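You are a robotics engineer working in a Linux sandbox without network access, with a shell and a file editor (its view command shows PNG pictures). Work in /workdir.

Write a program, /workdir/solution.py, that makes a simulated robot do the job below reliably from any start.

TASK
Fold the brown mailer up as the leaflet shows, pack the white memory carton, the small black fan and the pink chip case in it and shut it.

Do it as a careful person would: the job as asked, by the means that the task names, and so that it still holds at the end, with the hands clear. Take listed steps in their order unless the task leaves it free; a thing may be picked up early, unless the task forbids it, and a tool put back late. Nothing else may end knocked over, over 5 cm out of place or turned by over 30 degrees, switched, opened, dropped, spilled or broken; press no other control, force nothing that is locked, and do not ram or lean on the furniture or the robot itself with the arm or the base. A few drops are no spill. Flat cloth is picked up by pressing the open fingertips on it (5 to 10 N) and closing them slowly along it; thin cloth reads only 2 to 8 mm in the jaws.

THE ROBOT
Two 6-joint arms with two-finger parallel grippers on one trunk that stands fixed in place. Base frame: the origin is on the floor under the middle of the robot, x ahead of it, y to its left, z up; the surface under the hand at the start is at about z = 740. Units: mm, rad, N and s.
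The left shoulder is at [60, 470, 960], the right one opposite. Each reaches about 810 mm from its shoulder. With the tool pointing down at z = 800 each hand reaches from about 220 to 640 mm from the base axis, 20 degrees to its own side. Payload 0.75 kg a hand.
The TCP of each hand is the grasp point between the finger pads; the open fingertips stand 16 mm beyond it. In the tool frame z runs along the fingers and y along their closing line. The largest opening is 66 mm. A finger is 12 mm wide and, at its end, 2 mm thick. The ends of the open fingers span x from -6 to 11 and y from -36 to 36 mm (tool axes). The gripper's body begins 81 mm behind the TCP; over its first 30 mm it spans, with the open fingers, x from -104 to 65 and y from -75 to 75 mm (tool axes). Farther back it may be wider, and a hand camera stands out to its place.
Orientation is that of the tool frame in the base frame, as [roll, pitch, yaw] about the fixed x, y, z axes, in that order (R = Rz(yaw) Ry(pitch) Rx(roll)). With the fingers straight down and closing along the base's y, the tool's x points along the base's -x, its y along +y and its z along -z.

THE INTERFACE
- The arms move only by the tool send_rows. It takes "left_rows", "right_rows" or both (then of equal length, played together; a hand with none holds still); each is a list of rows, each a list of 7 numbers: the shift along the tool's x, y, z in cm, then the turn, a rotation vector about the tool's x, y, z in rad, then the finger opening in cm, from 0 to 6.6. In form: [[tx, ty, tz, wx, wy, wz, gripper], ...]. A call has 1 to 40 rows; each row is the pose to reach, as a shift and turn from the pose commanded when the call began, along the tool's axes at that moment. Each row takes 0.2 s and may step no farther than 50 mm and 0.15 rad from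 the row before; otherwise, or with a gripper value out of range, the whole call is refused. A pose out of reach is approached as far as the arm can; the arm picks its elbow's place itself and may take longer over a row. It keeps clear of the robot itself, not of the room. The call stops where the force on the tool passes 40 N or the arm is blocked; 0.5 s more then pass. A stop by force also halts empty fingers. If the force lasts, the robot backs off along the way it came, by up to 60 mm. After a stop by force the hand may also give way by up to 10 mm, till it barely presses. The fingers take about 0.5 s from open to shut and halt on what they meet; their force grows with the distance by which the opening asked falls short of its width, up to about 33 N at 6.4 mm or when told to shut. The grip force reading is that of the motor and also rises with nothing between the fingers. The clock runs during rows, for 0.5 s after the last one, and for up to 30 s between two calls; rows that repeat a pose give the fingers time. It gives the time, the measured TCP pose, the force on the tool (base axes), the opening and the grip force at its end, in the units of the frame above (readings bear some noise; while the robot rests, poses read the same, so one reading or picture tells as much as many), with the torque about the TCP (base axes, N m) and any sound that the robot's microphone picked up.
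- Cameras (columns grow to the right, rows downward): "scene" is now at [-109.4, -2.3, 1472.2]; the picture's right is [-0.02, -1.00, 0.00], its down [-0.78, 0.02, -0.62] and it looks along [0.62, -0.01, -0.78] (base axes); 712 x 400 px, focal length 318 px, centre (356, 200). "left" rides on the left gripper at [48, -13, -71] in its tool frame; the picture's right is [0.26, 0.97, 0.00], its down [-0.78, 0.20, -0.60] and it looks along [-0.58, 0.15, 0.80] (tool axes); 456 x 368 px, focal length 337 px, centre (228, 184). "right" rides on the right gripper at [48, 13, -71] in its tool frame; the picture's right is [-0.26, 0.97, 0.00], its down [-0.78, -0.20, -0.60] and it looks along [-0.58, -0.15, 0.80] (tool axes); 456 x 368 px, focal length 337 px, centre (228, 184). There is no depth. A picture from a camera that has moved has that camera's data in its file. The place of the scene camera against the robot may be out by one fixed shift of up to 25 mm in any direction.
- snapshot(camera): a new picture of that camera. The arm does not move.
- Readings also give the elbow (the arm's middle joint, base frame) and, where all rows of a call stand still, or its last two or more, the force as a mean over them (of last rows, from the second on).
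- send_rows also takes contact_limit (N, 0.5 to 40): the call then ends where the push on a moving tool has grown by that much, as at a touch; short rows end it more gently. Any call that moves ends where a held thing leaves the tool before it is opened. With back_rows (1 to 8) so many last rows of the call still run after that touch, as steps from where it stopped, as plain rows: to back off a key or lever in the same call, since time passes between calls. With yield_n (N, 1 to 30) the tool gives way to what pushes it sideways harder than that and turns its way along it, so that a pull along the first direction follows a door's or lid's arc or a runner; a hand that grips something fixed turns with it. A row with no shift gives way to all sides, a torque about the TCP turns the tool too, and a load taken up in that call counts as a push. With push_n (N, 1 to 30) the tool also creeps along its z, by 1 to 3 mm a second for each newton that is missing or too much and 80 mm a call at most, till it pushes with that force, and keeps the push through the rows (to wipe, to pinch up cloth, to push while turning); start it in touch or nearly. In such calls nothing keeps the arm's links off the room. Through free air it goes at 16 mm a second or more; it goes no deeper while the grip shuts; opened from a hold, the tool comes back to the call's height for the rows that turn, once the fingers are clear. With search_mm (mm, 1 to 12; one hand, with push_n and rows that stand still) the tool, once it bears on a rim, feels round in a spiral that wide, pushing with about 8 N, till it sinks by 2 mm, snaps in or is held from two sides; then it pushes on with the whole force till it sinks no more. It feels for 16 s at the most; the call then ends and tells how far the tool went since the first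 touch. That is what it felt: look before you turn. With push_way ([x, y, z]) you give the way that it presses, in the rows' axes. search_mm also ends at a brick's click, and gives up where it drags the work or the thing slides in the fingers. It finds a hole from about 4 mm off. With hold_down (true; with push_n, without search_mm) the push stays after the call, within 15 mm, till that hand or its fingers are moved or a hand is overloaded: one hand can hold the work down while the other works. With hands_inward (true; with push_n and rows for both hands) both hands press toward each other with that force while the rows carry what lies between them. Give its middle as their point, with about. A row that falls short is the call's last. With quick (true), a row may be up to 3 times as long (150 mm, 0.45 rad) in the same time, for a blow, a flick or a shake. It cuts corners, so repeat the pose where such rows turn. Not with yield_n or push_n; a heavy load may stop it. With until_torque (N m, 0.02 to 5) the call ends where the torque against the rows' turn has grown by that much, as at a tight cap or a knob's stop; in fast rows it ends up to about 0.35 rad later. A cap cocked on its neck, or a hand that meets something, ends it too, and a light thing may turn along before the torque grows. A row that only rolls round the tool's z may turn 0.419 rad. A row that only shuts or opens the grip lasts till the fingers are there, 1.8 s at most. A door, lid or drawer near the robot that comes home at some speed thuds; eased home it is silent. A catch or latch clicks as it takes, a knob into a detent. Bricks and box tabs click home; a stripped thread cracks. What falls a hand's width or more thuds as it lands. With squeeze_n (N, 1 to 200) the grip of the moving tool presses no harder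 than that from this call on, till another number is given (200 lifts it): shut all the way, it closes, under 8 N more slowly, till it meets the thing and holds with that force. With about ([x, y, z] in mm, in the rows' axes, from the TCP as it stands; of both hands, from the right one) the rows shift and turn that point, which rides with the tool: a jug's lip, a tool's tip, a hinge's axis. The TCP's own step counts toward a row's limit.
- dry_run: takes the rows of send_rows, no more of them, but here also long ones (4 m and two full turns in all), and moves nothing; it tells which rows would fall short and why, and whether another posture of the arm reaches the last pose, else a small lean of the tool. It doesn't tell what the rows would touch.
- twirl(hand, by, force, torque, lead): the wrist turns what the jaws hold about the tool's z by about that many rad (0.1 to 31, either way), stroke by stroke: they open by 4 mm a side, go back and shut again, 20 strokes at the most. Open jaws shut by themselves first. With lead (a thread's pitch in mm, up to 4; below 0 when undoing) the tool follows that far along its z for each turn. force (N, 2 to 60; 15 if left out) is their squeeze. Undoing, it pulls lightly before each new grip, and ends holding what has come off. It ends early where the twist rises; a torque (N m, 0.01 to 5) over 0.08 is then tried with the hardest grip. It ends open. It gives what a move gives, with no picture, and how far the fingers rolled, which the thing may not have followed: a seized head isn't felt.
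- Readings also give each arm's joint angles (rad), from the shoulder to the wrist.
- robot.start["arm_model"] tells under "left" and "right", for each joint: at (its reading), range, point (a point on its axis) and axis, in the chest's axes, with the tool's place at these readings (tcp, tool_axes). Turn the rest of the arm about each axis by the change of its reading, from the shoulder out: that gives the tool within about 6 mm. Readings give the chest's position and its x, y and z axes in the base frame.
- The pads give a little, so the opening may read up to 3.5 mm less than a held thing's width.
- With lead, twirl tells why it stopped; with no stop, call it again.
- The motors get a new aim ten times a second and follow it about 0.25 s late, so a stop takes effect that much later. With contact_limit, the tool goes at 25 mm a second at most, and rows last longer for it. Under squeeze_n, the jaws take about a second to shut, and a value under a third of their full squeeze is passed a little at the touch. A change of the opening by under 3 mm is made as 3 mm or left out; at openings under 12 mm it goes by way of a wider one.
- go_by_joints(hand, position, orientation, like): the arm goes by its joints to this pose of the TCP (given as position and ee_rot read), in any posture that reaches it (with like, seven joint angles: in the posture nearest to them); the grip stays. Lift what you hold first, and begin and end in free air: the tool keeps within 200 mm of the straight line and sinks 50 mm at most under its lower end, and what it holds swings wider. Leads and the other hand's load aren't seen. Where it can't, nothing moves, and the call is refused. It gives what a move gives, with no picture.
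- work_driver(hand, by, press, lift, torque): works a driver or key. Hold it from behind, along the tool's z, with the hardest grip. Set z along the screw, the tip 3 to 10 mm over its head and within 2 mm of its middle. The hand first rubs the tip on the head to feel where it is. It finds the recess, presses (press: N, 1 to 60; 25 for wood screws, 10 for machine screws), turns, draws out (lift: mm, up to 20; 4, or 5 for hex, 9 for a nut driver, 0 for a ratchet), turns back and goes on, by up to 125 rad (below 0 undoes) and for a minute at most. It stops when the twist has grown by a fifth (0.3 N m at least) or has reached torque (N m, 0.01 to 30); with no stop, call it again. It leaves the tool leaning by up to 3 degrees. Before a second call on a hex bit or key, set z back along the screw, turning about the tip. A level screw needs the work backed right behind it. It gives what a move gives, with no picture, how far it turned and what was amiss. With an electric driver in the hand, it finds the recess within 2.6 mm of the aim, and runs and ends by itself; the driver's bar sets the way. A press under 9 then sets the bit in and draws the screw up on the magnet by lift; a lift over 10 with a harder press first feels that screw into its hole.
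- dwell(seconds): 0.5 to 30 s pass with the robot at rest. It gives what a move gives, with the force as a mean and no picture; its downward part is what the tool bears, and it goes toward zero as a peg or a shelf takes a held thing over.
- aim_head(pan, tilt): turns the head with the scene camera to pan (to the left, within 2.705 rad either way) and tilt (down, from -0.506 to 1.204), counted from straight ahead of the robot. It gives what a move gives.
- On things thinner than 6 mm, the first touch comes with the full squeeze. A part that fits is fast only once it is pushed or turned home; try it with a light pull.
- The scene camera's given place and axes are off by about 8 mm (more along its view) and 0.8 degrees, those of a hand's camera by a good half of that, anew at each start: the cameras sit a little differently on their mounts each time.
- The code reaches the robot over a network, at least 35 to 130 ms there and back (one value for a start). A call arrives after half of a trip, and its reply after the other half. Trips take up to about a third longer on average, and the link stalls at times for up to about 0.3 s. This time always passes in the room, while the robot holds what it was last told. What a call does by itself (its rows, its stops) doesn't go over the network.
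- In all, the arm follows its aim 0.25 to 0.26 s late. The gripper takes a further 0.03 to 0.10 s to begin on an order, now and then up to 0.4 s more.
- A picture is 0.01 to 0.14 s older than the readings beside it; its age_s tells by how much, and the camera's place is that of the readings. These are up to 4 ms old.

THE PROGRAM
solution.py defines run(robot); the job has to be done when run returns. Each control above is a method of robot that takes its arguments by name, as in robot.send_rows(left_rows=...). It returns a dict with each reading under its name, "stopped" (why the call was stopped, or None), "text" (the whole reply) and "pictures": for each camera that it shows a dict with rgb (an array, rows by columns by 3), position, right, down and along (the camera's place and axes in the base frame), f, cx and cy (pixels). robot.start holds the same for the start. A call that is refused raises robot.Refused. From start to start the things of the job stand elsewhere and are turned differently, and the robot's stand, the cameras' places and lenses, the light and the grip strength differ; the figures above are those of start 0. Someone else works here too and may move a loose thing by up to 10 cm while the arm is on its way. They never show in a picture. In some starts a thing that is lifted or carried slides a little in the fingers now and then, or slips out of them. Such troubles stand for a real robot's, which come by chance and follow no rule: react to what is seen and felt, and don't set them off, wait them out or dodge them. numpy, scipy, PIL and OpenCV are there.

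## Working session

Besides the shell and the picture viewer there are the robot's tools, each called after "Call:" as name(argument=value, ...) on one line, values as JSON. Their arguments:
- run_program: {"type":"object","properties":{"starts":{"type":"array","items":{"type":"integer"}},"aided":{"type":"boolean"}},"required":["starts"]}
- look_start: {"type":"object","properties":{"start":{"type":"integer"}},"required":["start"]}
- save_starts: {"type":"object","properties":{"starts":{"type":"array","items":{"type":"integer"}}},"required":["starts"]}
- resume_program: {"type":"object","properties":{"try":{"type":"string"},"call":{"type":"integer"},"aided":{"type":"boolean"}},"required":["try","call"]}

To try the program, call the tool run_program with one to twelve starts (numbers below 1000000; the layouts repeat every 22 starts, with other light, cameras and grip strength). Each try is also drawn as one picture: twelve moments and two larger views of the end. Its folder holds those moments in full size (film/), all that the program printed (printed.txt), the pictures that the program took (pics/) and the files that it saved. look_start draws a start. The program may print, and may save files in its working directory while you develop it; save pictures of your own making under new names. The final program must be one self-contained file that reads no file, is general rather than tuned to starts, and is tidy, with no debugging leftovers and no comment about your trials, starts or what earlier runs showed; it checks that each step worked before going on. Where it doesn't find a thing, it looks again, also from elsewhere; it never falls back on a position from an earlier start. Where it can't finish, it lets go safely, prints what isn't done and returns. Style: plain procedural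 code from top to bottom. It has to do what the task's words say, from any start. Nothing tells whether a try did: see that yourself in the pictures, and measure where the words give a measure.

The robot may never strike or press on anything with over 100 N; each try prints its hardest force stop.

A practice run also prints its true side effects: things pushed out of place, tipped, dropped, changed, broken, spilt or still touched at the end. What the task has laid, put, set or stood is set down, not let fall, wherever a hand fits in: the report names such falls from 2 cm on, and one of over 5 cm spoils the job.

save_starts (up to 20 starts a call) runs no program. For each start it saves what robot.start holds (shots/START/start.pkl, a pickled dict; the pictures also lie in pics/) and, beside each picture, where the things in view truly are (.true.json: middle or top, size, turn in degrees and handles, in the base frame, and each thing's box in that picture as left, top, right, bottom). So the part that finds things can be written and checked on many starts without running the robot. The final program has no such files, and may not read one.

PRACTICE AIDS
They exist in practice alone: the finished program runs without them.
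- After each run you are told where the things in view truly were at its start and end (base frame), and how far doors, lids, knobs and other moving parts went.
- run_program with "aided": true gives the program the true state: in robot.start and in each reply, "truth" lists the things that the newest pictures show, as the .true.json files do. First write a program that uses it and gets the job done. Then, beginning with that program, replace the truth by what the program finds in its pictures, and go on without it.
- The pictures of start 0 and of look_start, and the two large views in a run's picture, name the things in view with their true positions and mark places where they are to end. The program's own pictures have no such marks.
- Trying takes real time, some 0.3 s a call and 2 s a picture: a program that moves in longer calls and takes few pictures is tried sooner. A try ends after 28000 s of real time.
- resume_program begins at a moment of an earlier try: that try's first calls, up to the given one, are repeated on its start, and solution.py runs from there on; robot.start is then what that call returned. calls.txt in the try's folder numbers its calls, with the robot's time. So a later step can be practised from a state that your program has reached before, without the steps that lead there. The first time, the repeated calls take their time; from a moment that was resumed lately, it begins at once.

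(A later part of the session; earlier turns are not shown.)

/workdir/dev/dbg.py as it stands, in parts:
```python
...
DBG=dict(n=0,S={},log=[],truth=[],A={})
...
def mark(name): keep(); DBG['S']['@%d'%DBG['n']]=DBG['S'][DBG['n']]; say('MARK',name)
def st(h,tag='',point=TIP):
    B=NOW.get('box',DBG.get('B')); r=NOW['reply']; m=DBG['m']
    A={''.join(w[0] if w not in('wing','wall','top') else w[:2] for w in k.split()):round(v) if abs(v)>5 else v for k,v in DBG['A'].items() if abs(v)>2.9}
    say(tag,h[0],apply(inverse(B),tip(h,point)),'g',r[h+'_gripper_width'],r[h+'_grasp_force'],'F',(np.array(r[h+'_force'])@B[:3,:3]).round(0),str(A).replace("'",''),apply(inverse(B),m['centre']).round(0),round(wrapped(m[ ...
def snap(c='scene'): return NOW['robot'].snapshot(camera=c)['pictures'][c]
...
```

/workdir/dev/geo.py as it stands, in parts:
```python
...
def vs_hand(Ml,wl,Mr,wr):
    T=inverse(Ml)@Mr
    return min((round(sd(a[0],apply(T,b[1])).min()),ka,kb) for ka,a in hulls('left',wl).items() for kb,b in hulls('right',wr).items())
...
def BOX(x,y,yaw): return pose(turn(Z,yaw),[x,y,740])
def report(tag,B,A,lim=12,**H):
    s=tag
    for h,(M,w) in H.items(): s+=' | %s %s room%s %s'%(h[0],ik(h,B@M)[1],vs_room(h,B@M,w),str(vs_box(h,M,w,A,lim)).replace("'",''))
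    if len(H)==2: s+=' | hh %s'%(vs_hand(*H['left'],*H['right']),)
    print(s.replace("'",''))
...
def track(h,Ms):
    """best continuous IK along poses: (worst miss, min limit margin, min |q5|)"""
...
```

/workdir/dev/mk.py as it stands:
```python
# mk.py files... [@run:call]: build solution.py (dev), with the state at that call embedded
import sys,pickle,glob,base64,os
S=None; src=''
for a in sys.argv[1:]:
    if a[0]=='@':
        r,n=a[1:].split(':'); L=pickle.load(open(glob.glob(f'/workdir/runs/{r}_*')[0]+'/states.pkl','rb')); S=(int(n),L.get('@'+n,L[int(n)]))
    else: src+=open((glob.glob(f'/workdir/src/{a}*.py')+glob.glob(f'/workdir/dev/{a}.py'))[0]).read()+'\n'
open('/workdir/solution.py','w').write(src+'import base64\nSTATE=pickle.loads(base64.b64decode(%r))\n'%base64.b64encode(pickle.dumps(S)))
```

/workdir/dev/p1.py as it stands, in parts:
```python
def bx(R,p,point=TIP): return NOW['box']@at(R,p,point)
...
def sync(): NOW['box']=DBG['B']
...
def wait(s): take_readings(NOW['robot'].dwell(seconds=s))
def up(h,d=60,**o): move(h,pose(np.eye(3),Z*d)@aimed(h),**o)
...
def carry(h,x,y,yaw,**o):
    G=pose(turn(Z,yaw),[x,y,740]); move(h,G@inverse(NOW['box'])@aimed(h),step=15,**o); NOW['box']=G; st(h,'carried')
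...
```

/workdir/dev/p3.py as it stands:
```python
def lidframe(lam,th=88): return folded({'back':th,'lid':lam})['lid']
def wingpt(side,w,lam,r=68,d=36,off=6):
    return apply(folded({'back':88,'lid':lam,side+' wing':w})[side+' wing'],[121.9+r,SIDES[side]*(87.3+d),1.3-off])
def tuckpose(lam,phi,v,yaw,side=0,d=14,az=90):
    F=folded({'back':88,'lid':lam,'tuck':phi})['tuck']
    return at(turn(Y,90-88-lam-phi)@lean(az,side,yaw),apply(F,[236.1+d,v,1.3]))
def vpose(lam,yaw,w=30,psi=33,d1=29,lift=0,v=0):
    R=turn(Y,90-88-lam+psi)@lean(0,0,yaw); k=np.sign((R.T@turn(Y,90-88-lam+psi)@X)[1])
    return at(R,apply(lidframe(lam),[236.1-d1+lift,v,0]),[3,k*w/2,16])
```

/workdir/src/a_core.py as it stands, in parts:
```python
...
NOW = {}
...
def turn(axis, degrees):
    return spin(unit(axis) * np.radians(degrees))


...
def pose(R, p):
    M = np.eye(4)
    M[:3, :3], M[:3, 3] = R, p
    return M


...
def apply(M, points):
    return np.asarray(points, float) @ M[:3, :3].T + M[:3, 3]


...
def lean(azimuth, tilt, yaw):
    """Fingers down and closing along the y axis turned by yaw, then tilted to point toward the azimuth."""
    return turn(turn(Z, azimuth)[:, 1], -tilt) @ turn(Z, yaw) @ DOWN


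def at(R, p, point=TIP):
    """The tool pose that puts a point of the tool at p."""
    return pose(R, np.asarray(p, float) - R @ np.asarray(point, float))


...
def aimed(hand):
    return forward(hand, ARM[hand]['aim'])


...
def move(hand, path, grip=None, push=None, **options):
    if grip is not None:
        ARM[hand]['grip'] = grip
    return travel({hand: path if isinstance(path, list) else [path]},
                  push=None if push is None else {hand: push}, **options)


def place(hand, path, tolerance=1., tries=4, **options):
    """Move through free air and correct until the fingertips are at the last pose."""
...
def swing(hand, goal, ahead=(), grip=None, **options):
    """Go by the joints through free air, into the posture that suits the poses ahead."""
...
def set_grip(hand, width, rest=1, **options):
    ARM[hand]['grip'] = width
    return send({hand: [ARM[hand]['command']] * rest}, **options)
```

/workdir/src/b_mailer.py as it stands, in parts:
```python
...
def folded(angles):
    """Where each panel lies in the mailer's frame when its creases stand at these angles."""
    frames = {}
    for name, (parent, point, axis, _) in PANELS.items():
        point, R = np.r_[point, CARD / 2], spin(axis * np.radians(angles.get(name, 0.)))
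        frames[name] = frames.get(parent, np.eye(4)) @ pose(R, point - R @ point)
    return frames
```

```bash
cd /workdir && cat > dev/e25.py <<'EOF'
def main(robot):
    h='left'; g='right'; sync()
    T=lambda l,p,d=22,v=30: NOW['box']@tuckpose(l,p,v,-90,0,d=d,az=-90)
    set_grip(h,50,rest=2); sync(); st(h,'open'); lam=DBG['A']['lid']
    move(h,T(lam,0),step=20); place(h,T(lam,0),tolerance=3); set_grip(h,0,rest=3); st(h,'tuck')
    move(h,T(0,0),step=10); carry(h,402,100,0); sync(); st(h,'carried'); mark('carried')
    R=lean(85,58,85); t=[8,0,16]
    swing(g,bx(R,[-28,-130,100],t),grip=40); place(g,bx(R,[-28,-84,76],t),tolerance=2); move(g,bx(R,[-28,-84,64],t),step=6,push=-Z*10); st(g,'hold',t)
    for A in (((0,0),(-3,15),(-5,30)),((-8,50),(-12,70)),((-16,90),(-20,112)),((-22,122),)):
        move(h,[T(*a) for a in A],step=12,push=-Z*2); st(h,A[-1])
    snap(); wait(8); st(h,'dwelt'); mark('dwelt')
    for A in (((-10,102),(5,87)),((20,72),(34,60))):
        move(h,[T(*a) for a in A],step=12,push=-Z*2); st(h,A[-1])
    set_grip(h,40,rest=3); st(h,'open'); move(h,aimed(h)@pose(np.eye(3),-Z*45)); st(h,'off'); 
    up(h,60); move(g,[bx(R,[-28,-90,80],t),bx(R,[-28,-200,130],t)]); sync(); snap(); st(h,'up'); mark('tucked')
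    lam=DBG['A']['lid']; V=lambda *a,**k: NOW['box']@vpose(a[0],-90,**k)
    swing(h,V(lam,lift=50),[V(lam),V(77)],grip=66); place(h,V(lam,lift=35),tolerance=2); st(h,'over')
    move(h,V(lam),step=8); st(h,'down'); set_grip(h,30,rest=3); st(h,'vee'); mark('vee'); snap()
    for A in ((30,),(45,),(55,),(62,),(69,),(76,)):
        move(h,[V(l) for l in A],step=8); st(h,A[-1])
    mark('in'); snap(); snap(h)
EOF
python3 dev/mk.py a_ b_ dbg p1 p2 p3 e25 @060:244
```

```text
(no output)
```

Call:
resume_program(try="060_start6", call=244, aided=true)

```text
start 6: the program ran to its end; ended at 548 s after 26 calls; force stops 0; side effects: none; picture: runs/062_start6/film.png
truly, at the start (base frame, mm): brown mailer middle [341.0, 49.0, 741.0], turned -77.0 degrees; white memory carton middle [401.0, -261.0, 756.0], turned -85.0 degrees; brown mailer inside top [345.0, 50.0, 743.0], turned -77.0 degrees; small black fan middle [316.0, -269.0, 756.0], turned -81.0 degrees; pink chip case middle [482.0, -254.0, 756.0], turned -90.0 degrees; brown mailer front wall middle [253.0, 29.0, 741.0], turned to 0.0 degrees (shut 90.0, open 0.0); brown mailer left front ear middle [227.0, 148.0, 741.0], turned to -0.0 degrees (shut 90.0, open 0.0); brown mailer left outer wall middle [312.0, 176.0, 741.0], turned to -0.0 degrees (shut 90.0, open 0.0); brown mailer right front ear middle [280.0, -89.0, 741.0], turned to -0.0 degrees (shut 90.0, open 0.0); order board middle [401.0, -261.0, 744.0], turned -85.0 degrees; brown mailer back wall middle [429.0, 69.0, 741.0], turned to -0.0 degrees (shut 90.0, open 0.0); brown mailer right outer wall middle [369.0, -78.0, 741.0], turned to -0.0 degrees (shut 90.0, open 0.0); brown mailer left wall top middle [305.0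, 210.0, 741.0], turned to 0.0 degrees (shut 90.0, open 0.0); brown mailer left back ear middle [401.0, 187.0, 741.0], turned to 0.0 degrees (shut 90.0, open 0.0); brown mailer right wall top middle [377.0, -112.0, 741.0], turned to 0.0 degrees (shut 90.0, open 0.0); brown mailer left inner wall middle [297.0, 243.0, 741.0], turned to 0.0 degrees (shut 90.0, open 0.0)
truly, at the end (base frame, mm): brown mailer middle [397.0, 96.0, 741.0], turned -90.0 degrees; white memory carton middle [401.0, -261.0, 756.0], turned -85.0 degrees; brown mailer inside top [401.0, 96.0, 743.0], turned -90.0 degrees; small black fan middle [316.0, -269.0, 756.0], turned -81.0 degrees; pink chip case middle [482.0, -254.0, 756.0], turned -90.0 degrees; brown mailer tuck flap middle [415.0, 96.0, 926.0], turned to 66.3 degrees (shut 90.0, open 0.0); brown mailer right lid wing middle [425.0, 9.0, 859.0], turned to 90.4 degrees (shut 90.0, open 0.0); brown mailer right wall top middle [397.0, 0.0, 804.0], turned to 93.0 degrees (shut 90.0, open 0.0); brown mailer left lid wing middle [425.0, 185.0, 859.0], turned to 83.7 degrees (shut 90.0, open 0.0); brown mailer right outer wall middle [397.0, -3.0, 773.0], turned to 89.6 degrees (shut 90.0, open 0.0); brown mailer right inner wall middle [397.0, 4.0, 773.0], turned to 86.3 degrees (shut 90.0, open 0.0); brown mailer lid middle [448.0, 96.0, 862.0], turned to 6.2 degrees (shut 90.0, open 0.0); brown mailer left wall top middle [397.0, 191.0, 805.0], turned to 81.0 degrees (shut 90.0, open 0.0); brown mailer front wall middle [338.0, 95.0, 773.0], turned to 89.6 degrees (shut 90.0, open 0.0); brown mailer left front ear middle [364.0, 191.0, 772.0], turned to 89.5 degrees (shut 90.0, open 0.0); brown mailer left inner wall middle [397.0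, 187.0, 775.0], turned to 98.3 degrees (shut 90.0, open 0.0)
truly, parts that move: brown mailer front wall turns from 90 (shut) to 0 (open) degrees: 0 at the start, 0 to 89.6 on the way, 89.6 at the end; brown mailer left front ear turns from 90 (shut) to 0 (open) degrees: -0 at the start, -0 to 89.5 on the way, 89.5 at the end; brown mailer left outer wall turns from 90 (shut) to 0 (open) degrees: -0 at the start, -0 to -0 on the way, -0 at the end; brown mailer right front ear turns from 90 (shut) to 0 (open) degrees: -0 at the start, -0 to -0 on the way, -0 at the end; brown mailer back wall turns from 90 (shut) to 0 (open) degrees: -0 at the start, -0 to 90.5 on the way, 90.5 at the end; brown mailer right outer wall turns from 90 (shut) to 0 (open) degrees: -0 at the start, -0 to 90.4 on the way, 89.6 at the end; brown mailer left wall top turns from 90 (shut) to 0 (open) degrees: 0 at the start, 0 to 81 on the way, 81 at the end; brown mailer left back ear turns from 90 (shut) to 0 (open) degrees: 0 at the start, 0 to 0 on the way, 0 at the end
GIVEUP a place is out of reach of the left hand
```

```bash
cd /workdir; ./o | sed -E 's/(, )?(riwa|rowa|rwato|liwa|lowa|lwato|rbe|lbe|rfe|lfe): [0-9]+//g'
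```

```text
/workdir/runs/062_start6
245 open l [ 66.7  44.8 202.2] g 50.0 0.1 F [ 3. -0.  0.] {llwi: 84, l: -7, rlwi: 90, bwa: 90, fwa: 90} [0. 0. 1.] 0 0
248 tuck l [ 81.8  31.  198.1] g 1.9 31.1 F [0. 0. 4.] {l: -10, llwi: 84, rlwi: 90, bwa: 90, fwa: 90} [-1. -1.  2.] 0 0
250 carried l [ 65.4  30.4 199.6] g 1.9 31.5 F [-12.  10.  -3.] {l: -6, llwi: 84, rlwi: 90, bwa: 90, fwa: 90} [-5. -1.  2.] 0 0
250 carried l [ 70.4  31.4 199.6] g 1.9 31.5 F [-12.  10.  -3.] {l: -6, llwi: 84, rlwi: 90, bwa: 90, fwa: 90} [0. 0. 2.] 0 0
250 MARK carried
257 hold r [-27.4 -85.7  64.5] g 40.0 0.1 F [-6. -7. 16.] {, rlwi: 90, l: -6, fwa: 90, llwi: 84, bwa: 90} [1. 0. 1.] 0 0
258 (-5, 30) l [ 65.1  31.5 198.2] g 1.9 31.1 F [ 6. -6.  6.] {, tf: 26, rlwi: 90, l: -6, llwi: 84, fwa: 90, bwa: 90} [1. 0. 1.] 0 0
259 (-12, 70) l [ 70.5  30.9 188.9] g 1.9 30.8 F [1. 0. 7.] {, tf: 67, l: -13, llwi: 84, rlwi: 90, fwa: 90, bwa: 90} [1. 0. 1.] 0 0
260 (-20, 112) l [ 81.7  30.3 172.1] g 1.9 31.4 F [-2.  6.  8.] {, tf: 110, l: -21, llwi: 84, rlwi: 90, fwa: 90, bwa: 90} [1. 0. 1.] 0 0
261 (-22, 122) l [ 86.4  30.1 167.1] g 1.9 30.7 F [-3.  3.  7.] {, tf: 121, l: -24, llwi: 84, rlwi: 90, fwa: 90, bwa: 90} [1. 0. 1.] 0 0
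263 dwelt l [ 87.2  30.5 167. ] g 1.9 31.0 F [-1.  3.  6.] {, tf: 121, l: -24, llwi: 84, rlwi: 90, fwa: 90, bwa: 90} [1. 0. 1.] 0 0
263 MARK dwelt
264 (5, 87) l [ 33.7  30.5 179.2] g 1.9 30.8 F [ 4. -8. -2.] {, tf: 86, rlwi: 90, l: 3.4, llwi: 84, fwa: 90, bwa: 90} [1. 0. 1.] 0 0
265 (34, 60) l [-20.5  31.  161.8] g 1.9 30.9 F [ 1. -2.  5.] {, tf: 60, rlwi: 94, l: 31, llwi: 86, fwa: 90, bwa: 90} [1. 1. 1.] 0 0
266 open l [-20.8  31.7 158.7] g 40.0 0.2 F [ 1. -1.  3.] {, tf: 64, rlwi: 90, llwi: 84, l: 20, fwa: 90, bwa: 90} [1. 1. 1.] 0 0
267 off l [-65.6  31.1 158.2] g 40.0 0.1 F [ 2. -5. -8.] {, rlwi: 90, fwa: 90, tf: 66, llwi: 84, l: 7, bwa: 90} [1. 1. 1.] 0 0
270 up l [-66.   34.2 216.8] g 40.0 0.1 F [ 0. -4. -5.] {tf: 66, rlwi: 90, llwi: 84, l: 6, fwa: 90, bwa: 90} [0. 0. 1.] 0 0
270 MARK tucked
270 GIVEUP a place is out of reach of the left hand
```

```bash
cd /workdir && cat > dev/e25.py <<'EOF'
def main(robot):
    h='left'; g='right'; sync()
    T=lambda l,p,d=22,v=30: NOW['box']@tuckpose(l,p,v,-90,0,d=d,az=-90)
    set_grip(h,50,rest=2); sync(); lam=DBG['A']['lid']
    move(h,T(lam,0),step=20); place(h,T(lam,0),tolerance=3); set_grip(h,0,rest=3)
    move(h,T(0,0),step=10); carry(h,402,100,0); sync()
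    R=lean(85,55,85); t=[8,0,16]
    swing(g,bx(R,[0,-130,100],t),grip=56); place(g,bx(R,[0,-94,72],t),tolerance=1.5); move(g,bx(R,[0,-94,64],t),step=6,push=-Z*7); st(g,'hold',t)
    move(h,[T(*a) for a in ((0,0),(-3,15),(-5,30),(-8,50),(-12,70),(-16,90),(-20,108))],step=12,push=-Z*2); st(h,108)
    move(h,[T(*a) for a in ((-10,98),(5,83),(20,68),(34,54))],step=12,push=-Z*2); st(h,'on')
    set_grip(h,40,rest=3); move(h,aimed(h)@pose(np.eye(3),-Z*45))
    up(h,60); sync(); snap(); st(h,'up'); mark('tucked')
    lam=DBG['A']['lid']; w=34
    def V(l,psi,w=w,d1=None,**k):
        if d1 is None: d1=w*np.cos(np.radians(70-psi))/np.sin(np.radians(70))-2
        return NOW['box']@vpose(l,-90,w=w,psi=psi,d1=d1,v=20,**k)
    swing(h,V(lam,8,lift=45),[V(lam,8),V(70,33)],grip=w+4); place(h,V(lam,8,lift=35),tolerance=2); st(h,'over')
    move(h,V(lam,8),step=8); st(h,'down'); set_grip(h,w,rest=2); st(h,'vee'); mark('vee'); snap()
    for A in (((18,20),(30,33)),((45,33),),((55,33),),((62,33),),((70,33),)):
        move(h,[V(*l) for l in A],step=8); st(h,A[-1])
    mark('in'); snap()
    for psi,ww in ((48,40),(63,56)): move(h,V(71,psi,ww,27),grip=ww,step=12); st(h,psi)
    for l in (80,86,90): move(h,V(l,l-7,56,27),step=6,push=-Z*4); st(h,l)
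    mark('home'); up(h,70); st(h,'up'); move(g,[bx(R,[0,-100,80],t),bx(R,[0,-200,130],t)]); snap(); st(h,'free'); wait(10); snap(); st(h,'later'); snap(h)
EOF
cat > tmp/t.py <<'EOF'
exec(open('/workdir/dev/geo.py').read()); exec(open('/workdir/dev/p3.py').read())
f=lambda t:tuple(float(x) for x in t)
G=BOX(400,100,0)
for lam in (0,6):
  for psi in (0,8,15): print(lam,psi,f(track('left',[G@vpose(lam,-90,34,psi,15,lift=l,v=20) for l in (45,0)]+[G@vpose(l,-90,34,p,25,v=20) for l,p in ((18,20),(30,33),(50,33),(70,33),(71,63),(90,83))])))
print(vs_hand(vpose(70,-90,34,33,27,v=20),34,at(lean(85,55,85),[0,-94,64],[8,0,16]),56),vs_hand(vpose(90,-90,56,83,27,v=20),56,at(lean(85,55,85),[0,-94,64],[8,0,16]),56))
EOF
python3 tmp/t.py; python3 dev/mk.py a_ b_ dbg p1 p2 p3 e25 @060:244
```

```text
0 0 (0.0, 0.55, 0.73)
0 8 (0.0, 0.37, 0.73)
0 15 (3.0, 0.15, 0.73)
6 0 (0.0, 0.6, 0.73)
6 8 (0.0, 0.56, 0.73)
6 15 (0.0, 0.41, 0.73)
(35, 'hous', 'hous') (21, 'hous', 'hous')
```

Call:
resume_program(try="060_start6", call=244, aided=true)

```text
start 6: the program ran to its end; ended at 576 s after 44 calls; force stops 0; side effects: none; picture: runs/063_start6/film.png
truly, at the start (base frame, mm): brown mailer middle [341.0, 49.0, 741.0], turned -77.0 degrees; white memory carton middle [401.0, -261.0, 756.0], turned -85.0 degrees; brown mailer inside top [345.0, 50.0, 743.0], turned -77.0 degrees; small black fan middle [316.0, -269.0, 756.0], turned -81.0 degrees; pink chip case middle [482.0, -254.0, 756.0], turned -90.0 degrees; brown mailer front wall middle [253.0, 29.0, 741.0], turned to 0.0 degrees (shut 90.0, open 0.0); brown mailer left front ear middle [227.0, 148.0, 741.0], turned to -0.0 degrees (shut 90.0, open 0.0); brown mailer left outer wall middle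 [312.0, 176.0, 741.0], turned to -0.0 degrees (shut 90.0, open 0.0); brown mailer right front ear middle [280.0, -89.0, 741.0], turned to -0.0 degrees (shut 90.0, open 0.0); order board middle [401.0, -261.0, 744.0], turned -85.0 degrees; brown mailer back wall middle [429.0, 69.0, 741.0], turned to -0.0 degrees (shut 90.0, open 0.0); brown mailer right outer wall middle [369.0, -78.0, 741.0], turned to -0.0 degrees (shut 90.0, open 0.0); brown mailer left wall top middle [305.0, 210.0, 741.0], turned to 0.0 degrees (shut 90.0, open 0.0); brown mailer left back ear middle [401.0, 187.0, 741.0], turned to 0.0 degrees (shut 90.0, open 0.0); brown mailer right wall top middle [377.0, -112.0, 741.0], turned to 0.0 degrees (shut 90.0, open 0.0); brown mailer left inner wall middle [297.0, 243.0, 741.0], turned to 0.0 degrees (shut 90.0, open 0.0)
truly, at the end (base frame, mm): brown mailer middle [400.0, 102.0, 741.0], turned -90.0 degrees; white memory carton middle [401.0, -261.0, 756.0], turned -85.0 degrees; brown mailer inside top [404.0, 102.0, 743.0], turned -90.0 degrees; small black fan middle [316.0, -269.0, 756.0], turned -81.0 degrees; pink chip case middle [482.0, -254.0, 756.0], turned -90.0 degrees; brown mailer tuck flap middle [450.0, 102.0, 938.0], turned to 51.6 degrees (shut 90.0, open 0.0); brown mailer front wall middle [340.0, 102.0, 773.0], turned to 89.6 degrees (shut 90.0, open 0.0); brown mailer left lid wing middle [442.0, 191.0, 865.0], turned to 83.7 degrees (shut 90.0, open 0.0); brown mailer lid middle [465.0, 102.0, 862.0], turned to -5.2 degrees (shut 90.0, open 0.0); brown mailer left wall top middle [400.0, 197.0, 805.0], turned to 81.0 degrees (shut 90.0, open 0.0); brown mailer right lid wing middle [442.0, 15.0, 865.0], turned to 90.4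 degrees (shut 90.0, open 0.0); brown mailer right wall top middle [399.0, 7.0, 805.0], turned to 82.8 degrees (shut 90.0, open 0.0); brown mailer left front ear middle [367.0, 197.0, 772.0], turned to 89.5 degrees (shut 90.0, open 0.0); brown mailer left inner wall middle [400.0, 193.0, 775.0], turned to 98.3 degrees (shut 90.0, open 0.0); brown mailer right outer wall middle [399.0, 3.0, 773.0], turned to 89.6 degrees (shut 90.0, open 0.0); brown mailer right inner wall middle [399.0, 11.0, 774.0], turned to 96.5 degrees (shut 90.0, open 0.0)
truly, parts that move: brown mailer front wall turns from 90 (shut) to 0 (open) degrees: 0 at the start, 0 to 89.6 on the way, 89.6 at the end; brown mailer left front ear turns from 90 (shut) to 0 (open) degrees: -0 at the start, -0 to 89.5 on the way, 89.5 at the end; brown mailer left outer wall turns from 90 (shut) to 0 (open) degrees: -0 at the start, -0 to -0 on the way, -0 at the end; brown mailer right front ear turns from 90 (shut) to 0 (open) degrees: -0 at the start, -0 to 89.5 on the way, 89.5 at the end; brown mailer back wall turns from 90 (shut) to 0 (open) degrees: -0 at the start, -0 to 90.6 on the way, 89.4 at the end; brown mailer right outer wall turns from 90 (shut) to 0 (open) degrees: -0 at the start, -0 to 90.4 on the way, 89.6 at the end; brown mailer left wall top turns from 90 (shut) to 0 (open) degrees: 0 at the start, 0 to 81 on the way, 81 at the end; brown mailer left back ear turns from 90 (shut) to 0 (open) degrees: 0 at the start, 0 to 0 on the way, 0 at the end
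```

```bash
cd /workdir; ./o | sed -E 's/(, )?(riwa|rowa|rwato|liwa|lowa|lwato|rbe|lbe|rfe|lfe): [0-9]+//g'
```

```text
/workdir/runs/063_start6
250 carried l [ 65.   30.1 199.7] g 1.9 31.5 F [-12.   9.  -3.] {l: -6, llwi: 84, rlwi: 90, bwa: 90, fwa: 90} [-6. -1.  2.] 0 0
257 hold r [  1.7 -94.2  67.1] g 56.2 0.0 F [-2. -3. 13.] {, rlwi: 90, l: -5, llwi: 84, fwa: 90, bwa: 90} [4. 3. 2.] 0 0
258 108 l [ 82.9  31.6 174.6] g 1.9 30.9 F [-2.  7.  9.] {, tf: 105, l: -20, llwi: 84, rlwi: 90, fwa: 90, bwa: 90} [4. 2. 1.] 0 0
259 on l [-20.6  32.6 161.9] g 1.9 30.8 F [1. 2. 7.] {, rlwi: 90, tf: 53, l: 33, llwi: 86, fwa: 90, bwa: 90} [4. 3. 1.] 0 0
263 up l [-70.1  27.8 225. ] g 40.0 0.1 F [ 0. -4. -5.] {, rlwi: 90, tf: 54, l: 6, fwa: 90, bwa: 91, llwi: 84} [0. 0. 1.] 0 0
263 MARK tucked
268 over l [ 36.   20.4 198. ] g 36.6 0.1 F [ 5. -6. -1.] {, tf: 44, rlwi: 90, l: -18, llwi: 84, fwa: 90, bwa: 90} [0. 0. 1.] 0 0
269 down l [ 39.3  19.8 167.2] g 36.6 0.1 F [ 0. -2.  5.] {, tf: 54, rlwi: 90, l: -26, llwi: 84, fwa: 90, bwa: 90} [0. 0. 1.] 0 0
270 vee l [ 39.3  19.8 163.7] g 33.7 0.0 F [ 2. -3.  5.] {, tf: 59, l: -27, rlwi: 90, llwi: 84, fwa: 90, bwa: 90} [0. 0. 1.] 0 0
270 MARK vee
272 (30, 33) l [  6.   19.5 143.9] g 33.7 0.1 F [10. -7.  0.] {, rlwi: 90, tf: 55, l: -16, llwi: 84, fwa: 90, bwa: 89} [0. 0. 1.] 0 0
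273 (45, 33) l [-12.4  19.9 124.4] g 33.7 0.1 F [ 5. -6. -3.] {, rlwi: 90, l: -5, llwi: 84, tf: 52, fwa: 90, bwa: 89} [0. 0. 1.] 0 0
274 (55, 33) l [-22.1  19.4 110.8] g 33.7 0.1 F [ 6. -9. -3.] {, rlwi: 90, l: -5, llwi: 84, fwa: 90, tf: 52, bwa: 89} [0. 0. 1.] 0 0
275 (62, 33) l [-27.7  19.6 100.7] g 33.7 0.0 F [ 5. -8. -2.] {, rlwi: 90, fwa: 90, l: -5, llwi: 84, tf: 52, bwa: 89} [0. 0. 1.] 0 0
276 (70, 33) l [-32.3  18.5  89.8] g 33.7 0.1 F [ 1. -0.  3.] {, rlwi: 90, fwa: 90, llwi: 84, l: -5, bwa: 89, tf: 52} [0. 0. 1.] 0 0
276 MARK in
278 48 l [-38.4  20.   89. ] g 40.0 0.0 F [-4.  6. -0.] {, rlwi: 90, fwa: 90, llwi: 84, l: -5, bwa: 89, tf: 52} [0. 0. 1.] 0 0
279 63 l [-47.2  19.1  94. ] g 55.9 0.1 F [-5.  8.  2.] {, rlwi: 90, fwa: 90, llwi: 84, l: -5, bwa: 89, tf: 52} [0. 0. 1.] 0 0
280 80 l [-51.6  21.8  77.5] g 55.9 0.1 F [ 1. -1.  4.] {, rlwi: 90, fwa: 90, llwi: 84, l: -5, bwa: 89, tf: 52} [0. 0. 1.] 0 0
281 86 l [-53.   20.9  69.5] g 55.9 0.1 F [ 1. -1.  3.] {, fwa: 90, rlwi: 90, llwi: 84, l: -5, bwa: 89, tf: 52} [0. 0. 1.] 0 0
282 90 l [-54.7  21.   63.6] g 55.9 0.1 F [ 1. -1.  3.] {, fwa: 90, rlwi: 90, bwa: 89, llwi: 84, l: -5, tf: 52} [0. 0. 1.] 0 0
282 MARK home
283 up l [-54.5  19.5 133.3] g 55.9 0.0 F [ 0.  0. -5.] {, rlwi: 90, fwa: 90, tf: 52, llwi: 84, l: -5, bwa: 89} [0. 0. 1.] 0 0
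285 free l [-54.3  19.4 134.4] g 55.9 0.1 F [ 1. -1. -4.] {tf: 52, fwa: 90, llwi: 84, l: -5, rlwi: 90, bwa: 89} [0. 0. 1.] 0 0
287 later l [-53.5  18.2 137.8] g 55.9 0.1 F [ 3. -4. -3.] {tf: 52, fwa: 90, llwi: 84, l: -5, rlwi: 90, bwa: 89} [0. 0. 1.] 0 0
```

```bash
cd /workdir && python3 - <<'EOF'
s=open('dev/e25.py').read()
i=s.index("    set_grip(h,40,rest=3); move(h,aimed(h)")
s=s[:i]+"""    set_grip(h,40,rest=3); move(h,aimed(h)@pose(np.eye(3),-Z*45))
    up(h,75); sync(); snap(); st(h,'up'); mark('tucked')
    lam=DBG['A']['lid']; phi=DBG['A']['tuck flap']; w=54; v=35
    def C(l,p,t,lift=0): return bx(turn(Y,-t)@lean(0,0,-90),apply(folded({'back':90,'lid':l,'tuck':p})['tuck'],[236.1+30,v,0])+Z*lift,[3,-w/2-1,16])
    def D(l,t,ww): return bx(turn(Y,-t)@lean(0,0,-90),apply(folded({'back':90,'lid':l})['lid'],[121.9+62,v,0]),[3,ww/2+1,16])
    f=[3,-w/2-1,16]
    swing(h,C(lam,phi,10,42),[C(70,115,15)],grip=w); place(h,C(lam,phi,0,10),tolerance=2); st(h,'over',f)
    for A in (((lam,phi,0),(lam+10,phi+16,0)),((28,90,0),),((40,108,0),),((50,115,5),),((60,115,10),),((68,115,15),)):
        move(h,[C(*l) for l in A],step=8); st(h,A[-1],f)
    mark('in'); snap()
    move(h,D(69,12,w),step=8); st(h,'rear',f)
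    move(h,D(70,0,66),grip=66,step=8); st(h,'open',[3,34,16])
    for l in (78,85,91): move(h,D(l,0,66),step=5,push=-Z*4); st(h,l,[3,34,16])
    mark('home'); up(h,70); st(h,'up'); move(g,[bx(R,[0,-100,80],t),bx(R,[0,-200,130],t)]); snap(); st(h,'free'); wait(10); snap(); st(h,'later'); snap(h)
"""
open('dev/e25.py','w').write(s)
EOF
cat > tmp/t.py <<'EOF'
exec(open('/workdir/dev/geo.py').read()); exec(open('/workdir/dev/p3.py').read())
f=lambda t:tuple(float(x) for x in t)
w=54;v=35
def C(l,p,t,lift=0): return at(turn(Y,-t)@lean(0,0,-90),apply(folded({'back':90,'lid':l,'tuck':p})['tuck'],[236.1+30,v,0])+Z*lift,[3,-w/2-1,16])
A0={'front':90,'back':90,**{s+k:v for s in ('left ','right ') for k,v in {'front ear':90,'back ear':90,'outer':90,'top':82,'inner':98,'wing':90}.items()}}
G=BOX(400,100,0); P=((6,54,0),(16,70,0),(28,90,0),(40,108,0),(50,115,5),(60,115,10),(68,115,15))
print(f(track('left',[G@C(6,54,10,42),G@C(6,54,0,10)]+[G@C(*p) for p in P])))
for p in P: report(str(p),G,{**A0,'lid':p[0],'tuck':p[1]},left=(C(*p),w),right=(at(lean(85,55,85),[0,-94,65],[8,0,16]),56))
EOF
python3 tmp/t.py; python3 dev/mk.py a_ b_ dbg p1 p2 p3 e25 @060:244
```

```text
(0.0, 0.63, 0.82)
(6, 54, 0) | l ok q2:0.63 room(195, 256) [(0, f-, tuck)] | r ok q2:0.53 room(135, 64) [(-2, f+, right inner), (-2, f+, right top), (0, f-, right outer), (2, f-, right back ear), (3, f+, right front ear), (3, f-, right wing)] | hh (62, hous, hous)
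(16, 70, 0) | l ok q2:0.69 room(178, 239) [(0, f-, tuck)] | r ok q2:0.53 room(135, 64) [(-2, f+, right inner), (-2, f+, right top), (0, f-, right outer), (1, f-, right wing), (2, f-, right back ear), (3, f+, right front ear)] | hh (52, hous, hous)
(28, 90, 0) | l ok q2:0.72 room(153, 214) [(0, f-, tuck)] | r ok q2:0.53 room(135, 64) [(-2, f+, right inner), (-2, f+, right top), (0, f-, right outer), (2, f-, right back ear), (2, f-, right wing), (3, f+, right front ear), (11, f-, lid)] | hh (37, hous, hous)
(40, 108, 0) | l ok q2:0.71 room(142, 189) [(0, f-, tuck), (9, f+, lid)] | r ok q2:0.53 room(135, 64) [(-2, f+, right inner), (-2, f+, right top), (0, f-, right outer), (2, f-, right back ear), (2, f-, right wing), (3, f+, right front ear), (9, f-, lid)] | hh (36, hous, hous)
(50, 115, 5) | l ok q2:0.74 room(126, 169) [(0, f-, tuck), (6, f+, lid)] | r ok q2:0.53 room(135, 64) [(-2, f+, right inner), (-2, f+, right top), (-2, f+, right wing), (0, f-, right outer), (2, f-, right back ear), (3, f+, right front ear), (6, f-, lid)] | hh (36, hous, hous)
(60, 115, 10) | l ok q2:0.77 room(109, 148) [(0, f-, tuck), (5, f+, lid)] | r ok q2:0.53 room(135, 64) [(-2, f+, right inner), (-2, f+, right top), (-1, f+, right wing), (0, f-, right outer), (2, f-, right back ear), (3, f+, right front ear), (4, f-, lid), (9, f+, tuck)] | hh (36, hous, hous)
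(68, 115, 15) | l ok q2:0.77 room(95, 131) [(-1, f-, tuck), (3, f+, lid)] | r ok q2:0.53 room(135, 64) [(-2, f+, right inner), (-2, f+, right top), (-1, f+, right wing), (0, f-, right outer), (2, f-, lid), (2, f-, right back ear), (3, f+, right front ear), (11, f+, tuck)] | hh (36, hous, hous)
```

Call:
resume_program(try="060_start6", call=244, aided=true)

```text
start 6: the program ran to its end; ended at 573 s after 43 calls; force stops 0; side effects: none; picture: runs/064_start6/film.png
truly, at the start (base frame, mm): brown mailer middle [341.0, 49.0, 741.0], turned -77.0 degrees; white memory carton middle [401.0, -261.0, 756.0], turned -85.0 degrees; brown mailer inside top [345.0, 50.0, 743.0], turned -77.0 degrees; small black fan middle [316.0, -269.0, 756.0], turned -81.0 degrees; pink chip case middle [482.0, -254.0, 756.0], turned -90.0 degrees; brown mailer front wall middle [253.0, 29.0, 741.0], turned to 0.0 degrees (shut 90.0, open 0.0); brown mailer left front ear middle [227.0, 148.0, 741.0], turned to -0.0 degrees (shut 90.0, open 0.0); brown mailer left outer wall middle [312.0, 176.0, 741.0], turned to -0.0 degrees (shut 90.0, open 0.0); brown mailer right front ear middle [280.0, -89.0, 741.0], turned to -0.0 degrees (shut 90.0, open 0.0); order board middle [401.0, -261.0, 744.0], turned -85.0 degrees; brown mailer back wall middle [429.0, 69.0, 741.0], turned to -0.0 degrees (shut 90.0, open 0.0); brown mailer right outer wall middle [369.0, -78.0, 741.0], turned to -0.0 degrees (shut 90.0, open 0.0); brown mailer left wall top middle [305.0, 210.0, 741.0], turned to 0.0 degrees (shut 90.0, open 0.0); brown mailer left back ear middle [401.0, 187.0, 741.0], turned to 0.0 degrees (shut 90.0, open 0.0); brown mailer right wall top middle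 [377.0, -112.0, 741.0], turned to 0.0 degrees (shut 90.0, open 0.0); brown mailer left inner wall middle [297.0, 243.0, 741.0], turned to 0.0 degrees (shut 90.0, open 0.0)
truly, at the end (base frame, mm): white memory carton middle [401.0, -261.0, 756.0], turned -85.0 degrees; small black fan middle [316.0, -269.0, 756.0], turned -81.0 degrees; pink chip case middle [482.0, -254.0, 756.0], turned -90.0 degrees; brown mailer lid middle [400.0, 104.0, 802.0], turned to 91.1 degrees (shut 90.0, open 0.0); brown mailer left wall top middle [400.0, 199.0, 805.0], turned to 81.0 degrees (shut 90.0, open 0.0); brown mailer front wall middle [341.0, 104.0, 773.0], turned to 89.2 degrees (shut 90.0, open 0.0); brown mailer tuck flap middle [344.0, 104.0, 772.0], turned to 88.5 degrees (shut 90.0, open 0.0); brown mailer left inner wall middle [400.0, 195.0, 775.0], turned to 98.3 degrees (shut 90.0, open 0.0); brown mailer right wall top middle [400.0, 9.0, 805.0], turned to 82.8 degrees (shut 90.0, open 0.0); brown mailer back wall middle [458.0, 104.0, 773.0], turned to 91.2 degrees (shut 90.0, open 0.0); brown mailer right outer wall middle [400.0, 6.0, 773.0], turned to 89.6 degrees (shut 90.0, open 0.0); brown mailer right inner wall middle [400.0, 13.0, 774.0], turned to 96.5 degrees (shut 90.0, open 0.0); brown mailer right lid wing middle [400.0, 17.0, 779.0], turned to 90.4 degrees (shut 90.0, open 0.0); brown mailer right front ear middle [367.0, 9.0, 772.0], turned to 89.5 degrees (shut 90.0, open 0.0); order board middle [401.0, -261.0, 744.0], turned -85.0 degrees; blue t-shirt middle [702.0, 358.0, 784.0], its own corners (two of the hem, then the upper outer ends) [[608.0, 350.0, 743.0], [712.0, 376.0, 742.0], [621.0, 233.0, 752.0], [634.0, 417.0, 741.0]], the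 middle of its top edge [811.0, 326.0, 744.0], 12% lying open
truly, parts that move: brown mailer front wall turns from 90 (shut) to 0 (open) degrees: 0 at the start, 0 to 89.6 on the way, 89.2 at the end; brown mailer left front ear turns from 90 (shut) to 0 (open) degrees: -0 at the start, -0 to -0 on the way, -0 at the end; brown mailer left outer wall turns from 90 (shut) to 0 (open) degrees: -0 at the start, -0 to -0 on the way, -0 at the end; brown mailer right front ear turns from 90 (shut) to 0 (open) degrees: -0 at the start, -0 to 89.5 on the way, 89.5 at the end; brown mailer back wall turns from 90 (shut) to 0 (open) degrees: -0 at the start, -0 to 91.2 on the way, 91.2 at the end; brown mailer right outer wall turns from 90 (shut) to 0 (open) degrees: -0 at the start, -0 to 90.4 on the way, 89.6 at the end; brown mailer left wall top turns from 90 (shut) to 0 (open) degrees: 0 at the start, 0 to 81 on the way, 81 at the end; brown mailer left back ear turns from 90 (shut) to 0 (open) degrees: 0 at the start, 0 to 0 on the way, 0 at the end
```

```bash
cd /workdir; ./o | sed -E 's/(, )?(riwa|rowa|rwato|liwa|lowa|lwato|rbe|lbe|rfe|lfe): [0-9]+//g'
```

```text
/workdir/runs/064_start6
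250 carried l [ 64.8  30.7 200. ] g 1.9 31.5 F [-12.   9.  -3.] {l: -6, llwi: 84, rlwi: 90, bwa: 90, fwa: 90} [-6.  0.  2.] 0 0
257 hold r [ -0.2 -95.9  66.7] g 56.2 0.5 F [-5. -7. 16.] {, rlwi: 90, l: -5, llwi: 84, fwa: 90, bwa: 90} [4. 3. 2.] 0 0
258 108 l [ 82.7  31.6 174.6] g 1.9 30.9 F [-3.  8.  9.] {, tf: 105, l: -20, llwi: 84, rlwi: 90, fwa: 90, bwa: 90} [4. 3. 1.] -1 0
259 on l [-20.2  33.1 161.7] g 1.9 31.4 F [ 1. -1.  5.] {, rlwi: 90, tf: 52, l: 34, llwi: 86, fwa: 90, bwa: 90} [4. 3. 1.] -1 0
263 up l [-70.4  27.1 238.1] g 40.0 0.1 F [ 0. -0. -5.] {, rlwi: 90, tf: 53, l: 6, fwa: 90, bwa: 90, llwi: 84} [0. 0. 1.] 0 0
263 MARK tucked
269 over l [ 20.8  35.1 202.6] g 54.0 0.0 F [ 9. -8. -1.] {, tf: 54, rlwi: 90, l: 3.5, llwi: 84, fwa: 90, bwa: 90} [0. 0. 1.] 0 0
270 (16.4, 69.2, 0) l [ -4.   35.3 176.6] g 54.0 0.3 F [10. -7.  4.] {, rlwi: 90, tf: 73, l: 16, llwi: 84, fwa: 90, bwa: 90} [0. 0. 1.] 0 0
271 (28, 90, 0) l [-22.9  35.1 153.1] g 54.0 1.2 F [ 8. -5.  2.] {, rlwi: 90, tf: 88, l: 28, llwi: 84, fwa: 90, bwa: 90} [1. 0. 1.] 0 0
272 (40, 108, 0) l [-33.3  35.4 128.2] g 54.4 1.9 F [-5.  4.  5.] {, rlwi: 90, tf: 103, l: 40, llwi: 88, fwa: 90, bwa: 90} [1. 0. 1.] 0 0
273 (50, 115, 5) l [-40.3  35.3 109.1] g 54.4 1.4 F [ 4. -7.  1.] {rlwi: 90, tf: 108, l: 50, llwi: 88, fwa: 90, bwa: 90} [1. 0. 1.] 0 0
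274 (60, 115, 10) l [-46.7  35.1  91.5] g 54.4 1.2 F [ 4. -6.  0.] {, rlwi: 90, tf: 108, l: 60, llwi: 88, fwa: 90, bwa: 90} [1. 0. 1.] 0 0
275 (68, 115, 15) l [-49.3  35.2  76.2] g 54.4 1.2 F [ 4. -7. -0.] {, rlwi: 90, tf: 107, l: 67, llwi: 88, fwa: 90, bwa: 90} [1. 0. 1.] 0 0
275 MARK in
277 rear l [-51.7  34.9  78.1] g 54.8 2.5 F [-4.  5.  1.] {, rlwi: 90, tf: 104, l: 66, llwi: 88, fwa: 90} [1. 0. 1.] 0 0
278 open l [ 3.7 35.5 89.4] g 65.9 1.1 F [-4.  5.  2.] {, rlwi: 90, tf: 104, l: 66, llwi: 88, fwa: 89} [1. 0. 1.] 0 0
279 78 l [-0.3 35.6 78.2] g 65.9 0.8 F [ 3. -1.  7.] {, rlwi: 90, tf: 100, l: 77, llwi: 89, fwa: 89} [1. 0. 1.] 0 0
280 85 l [-2.2 36.  70.6] g 65.9 1.0 F [ 4. -2.  6.] {, rlwi: 90, l: 84, tf: 95, fwa: 89, llwi: 89} [1. 0. 1.] 0 0
281 91 l [-2.7 35.8 63.3] g 65.9 1.1 F [ 2. -3.  7.] {, rlwi: 90, l: 91, tf: 88, fwa: 89, llwi: 89} [1. 0. 1.] 0 0
281 MARK home
282 up l [-38.9  35.9 130.4] g 65.9 0.0 F [ 2. -0. -5.] {, rlwi: 90, l: 91, fwa: 89, tf: 88, llwi: 89} [1. 0. 1.] 0 0
284 free l [-38.8  35.6 131.4] g 65.9 0.1 F [ 2. -1. -4.] {l: 91, fwa: 89, tf: 88, llwi: 89, rlwi: 90} [1. 0. 1.] 0 0
286 later l [-38.6  34.6 135.8] g 65.9 0.0 F [ 2. -1. -2.] {l: 91, fwa: 89, tf: 88, llwi: 89, rlwi: 90} [1. 0. 1.] 0 0
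```

```bash
cd /workdir
ls runs/064_start6/pics; python3 - <<'EOF'
import cv2,glob,numpy as np
f=sorted(glob.glob('/workdir/runs/064_start6/pics/*scene.png'))
ims=[cv2.resize(cv2.imread(x)[40:260,180:480],None,fx=2,fy=2,interpolation=cv2.INTER_CUBIC) for x in f[:4]]
cv2.imwrite('/workdir/tmp/a.png',np.vstack([np.hstack(ims[:2]),np.hstack(ims[2:4])]))
EOF
```

```text
322_scene.json
322_scene.png
335_scene.json
335_scene.png
343_scene.json
343_scene.png
345_scene.json
345_scene.png
346_left.json
346_left.png
```

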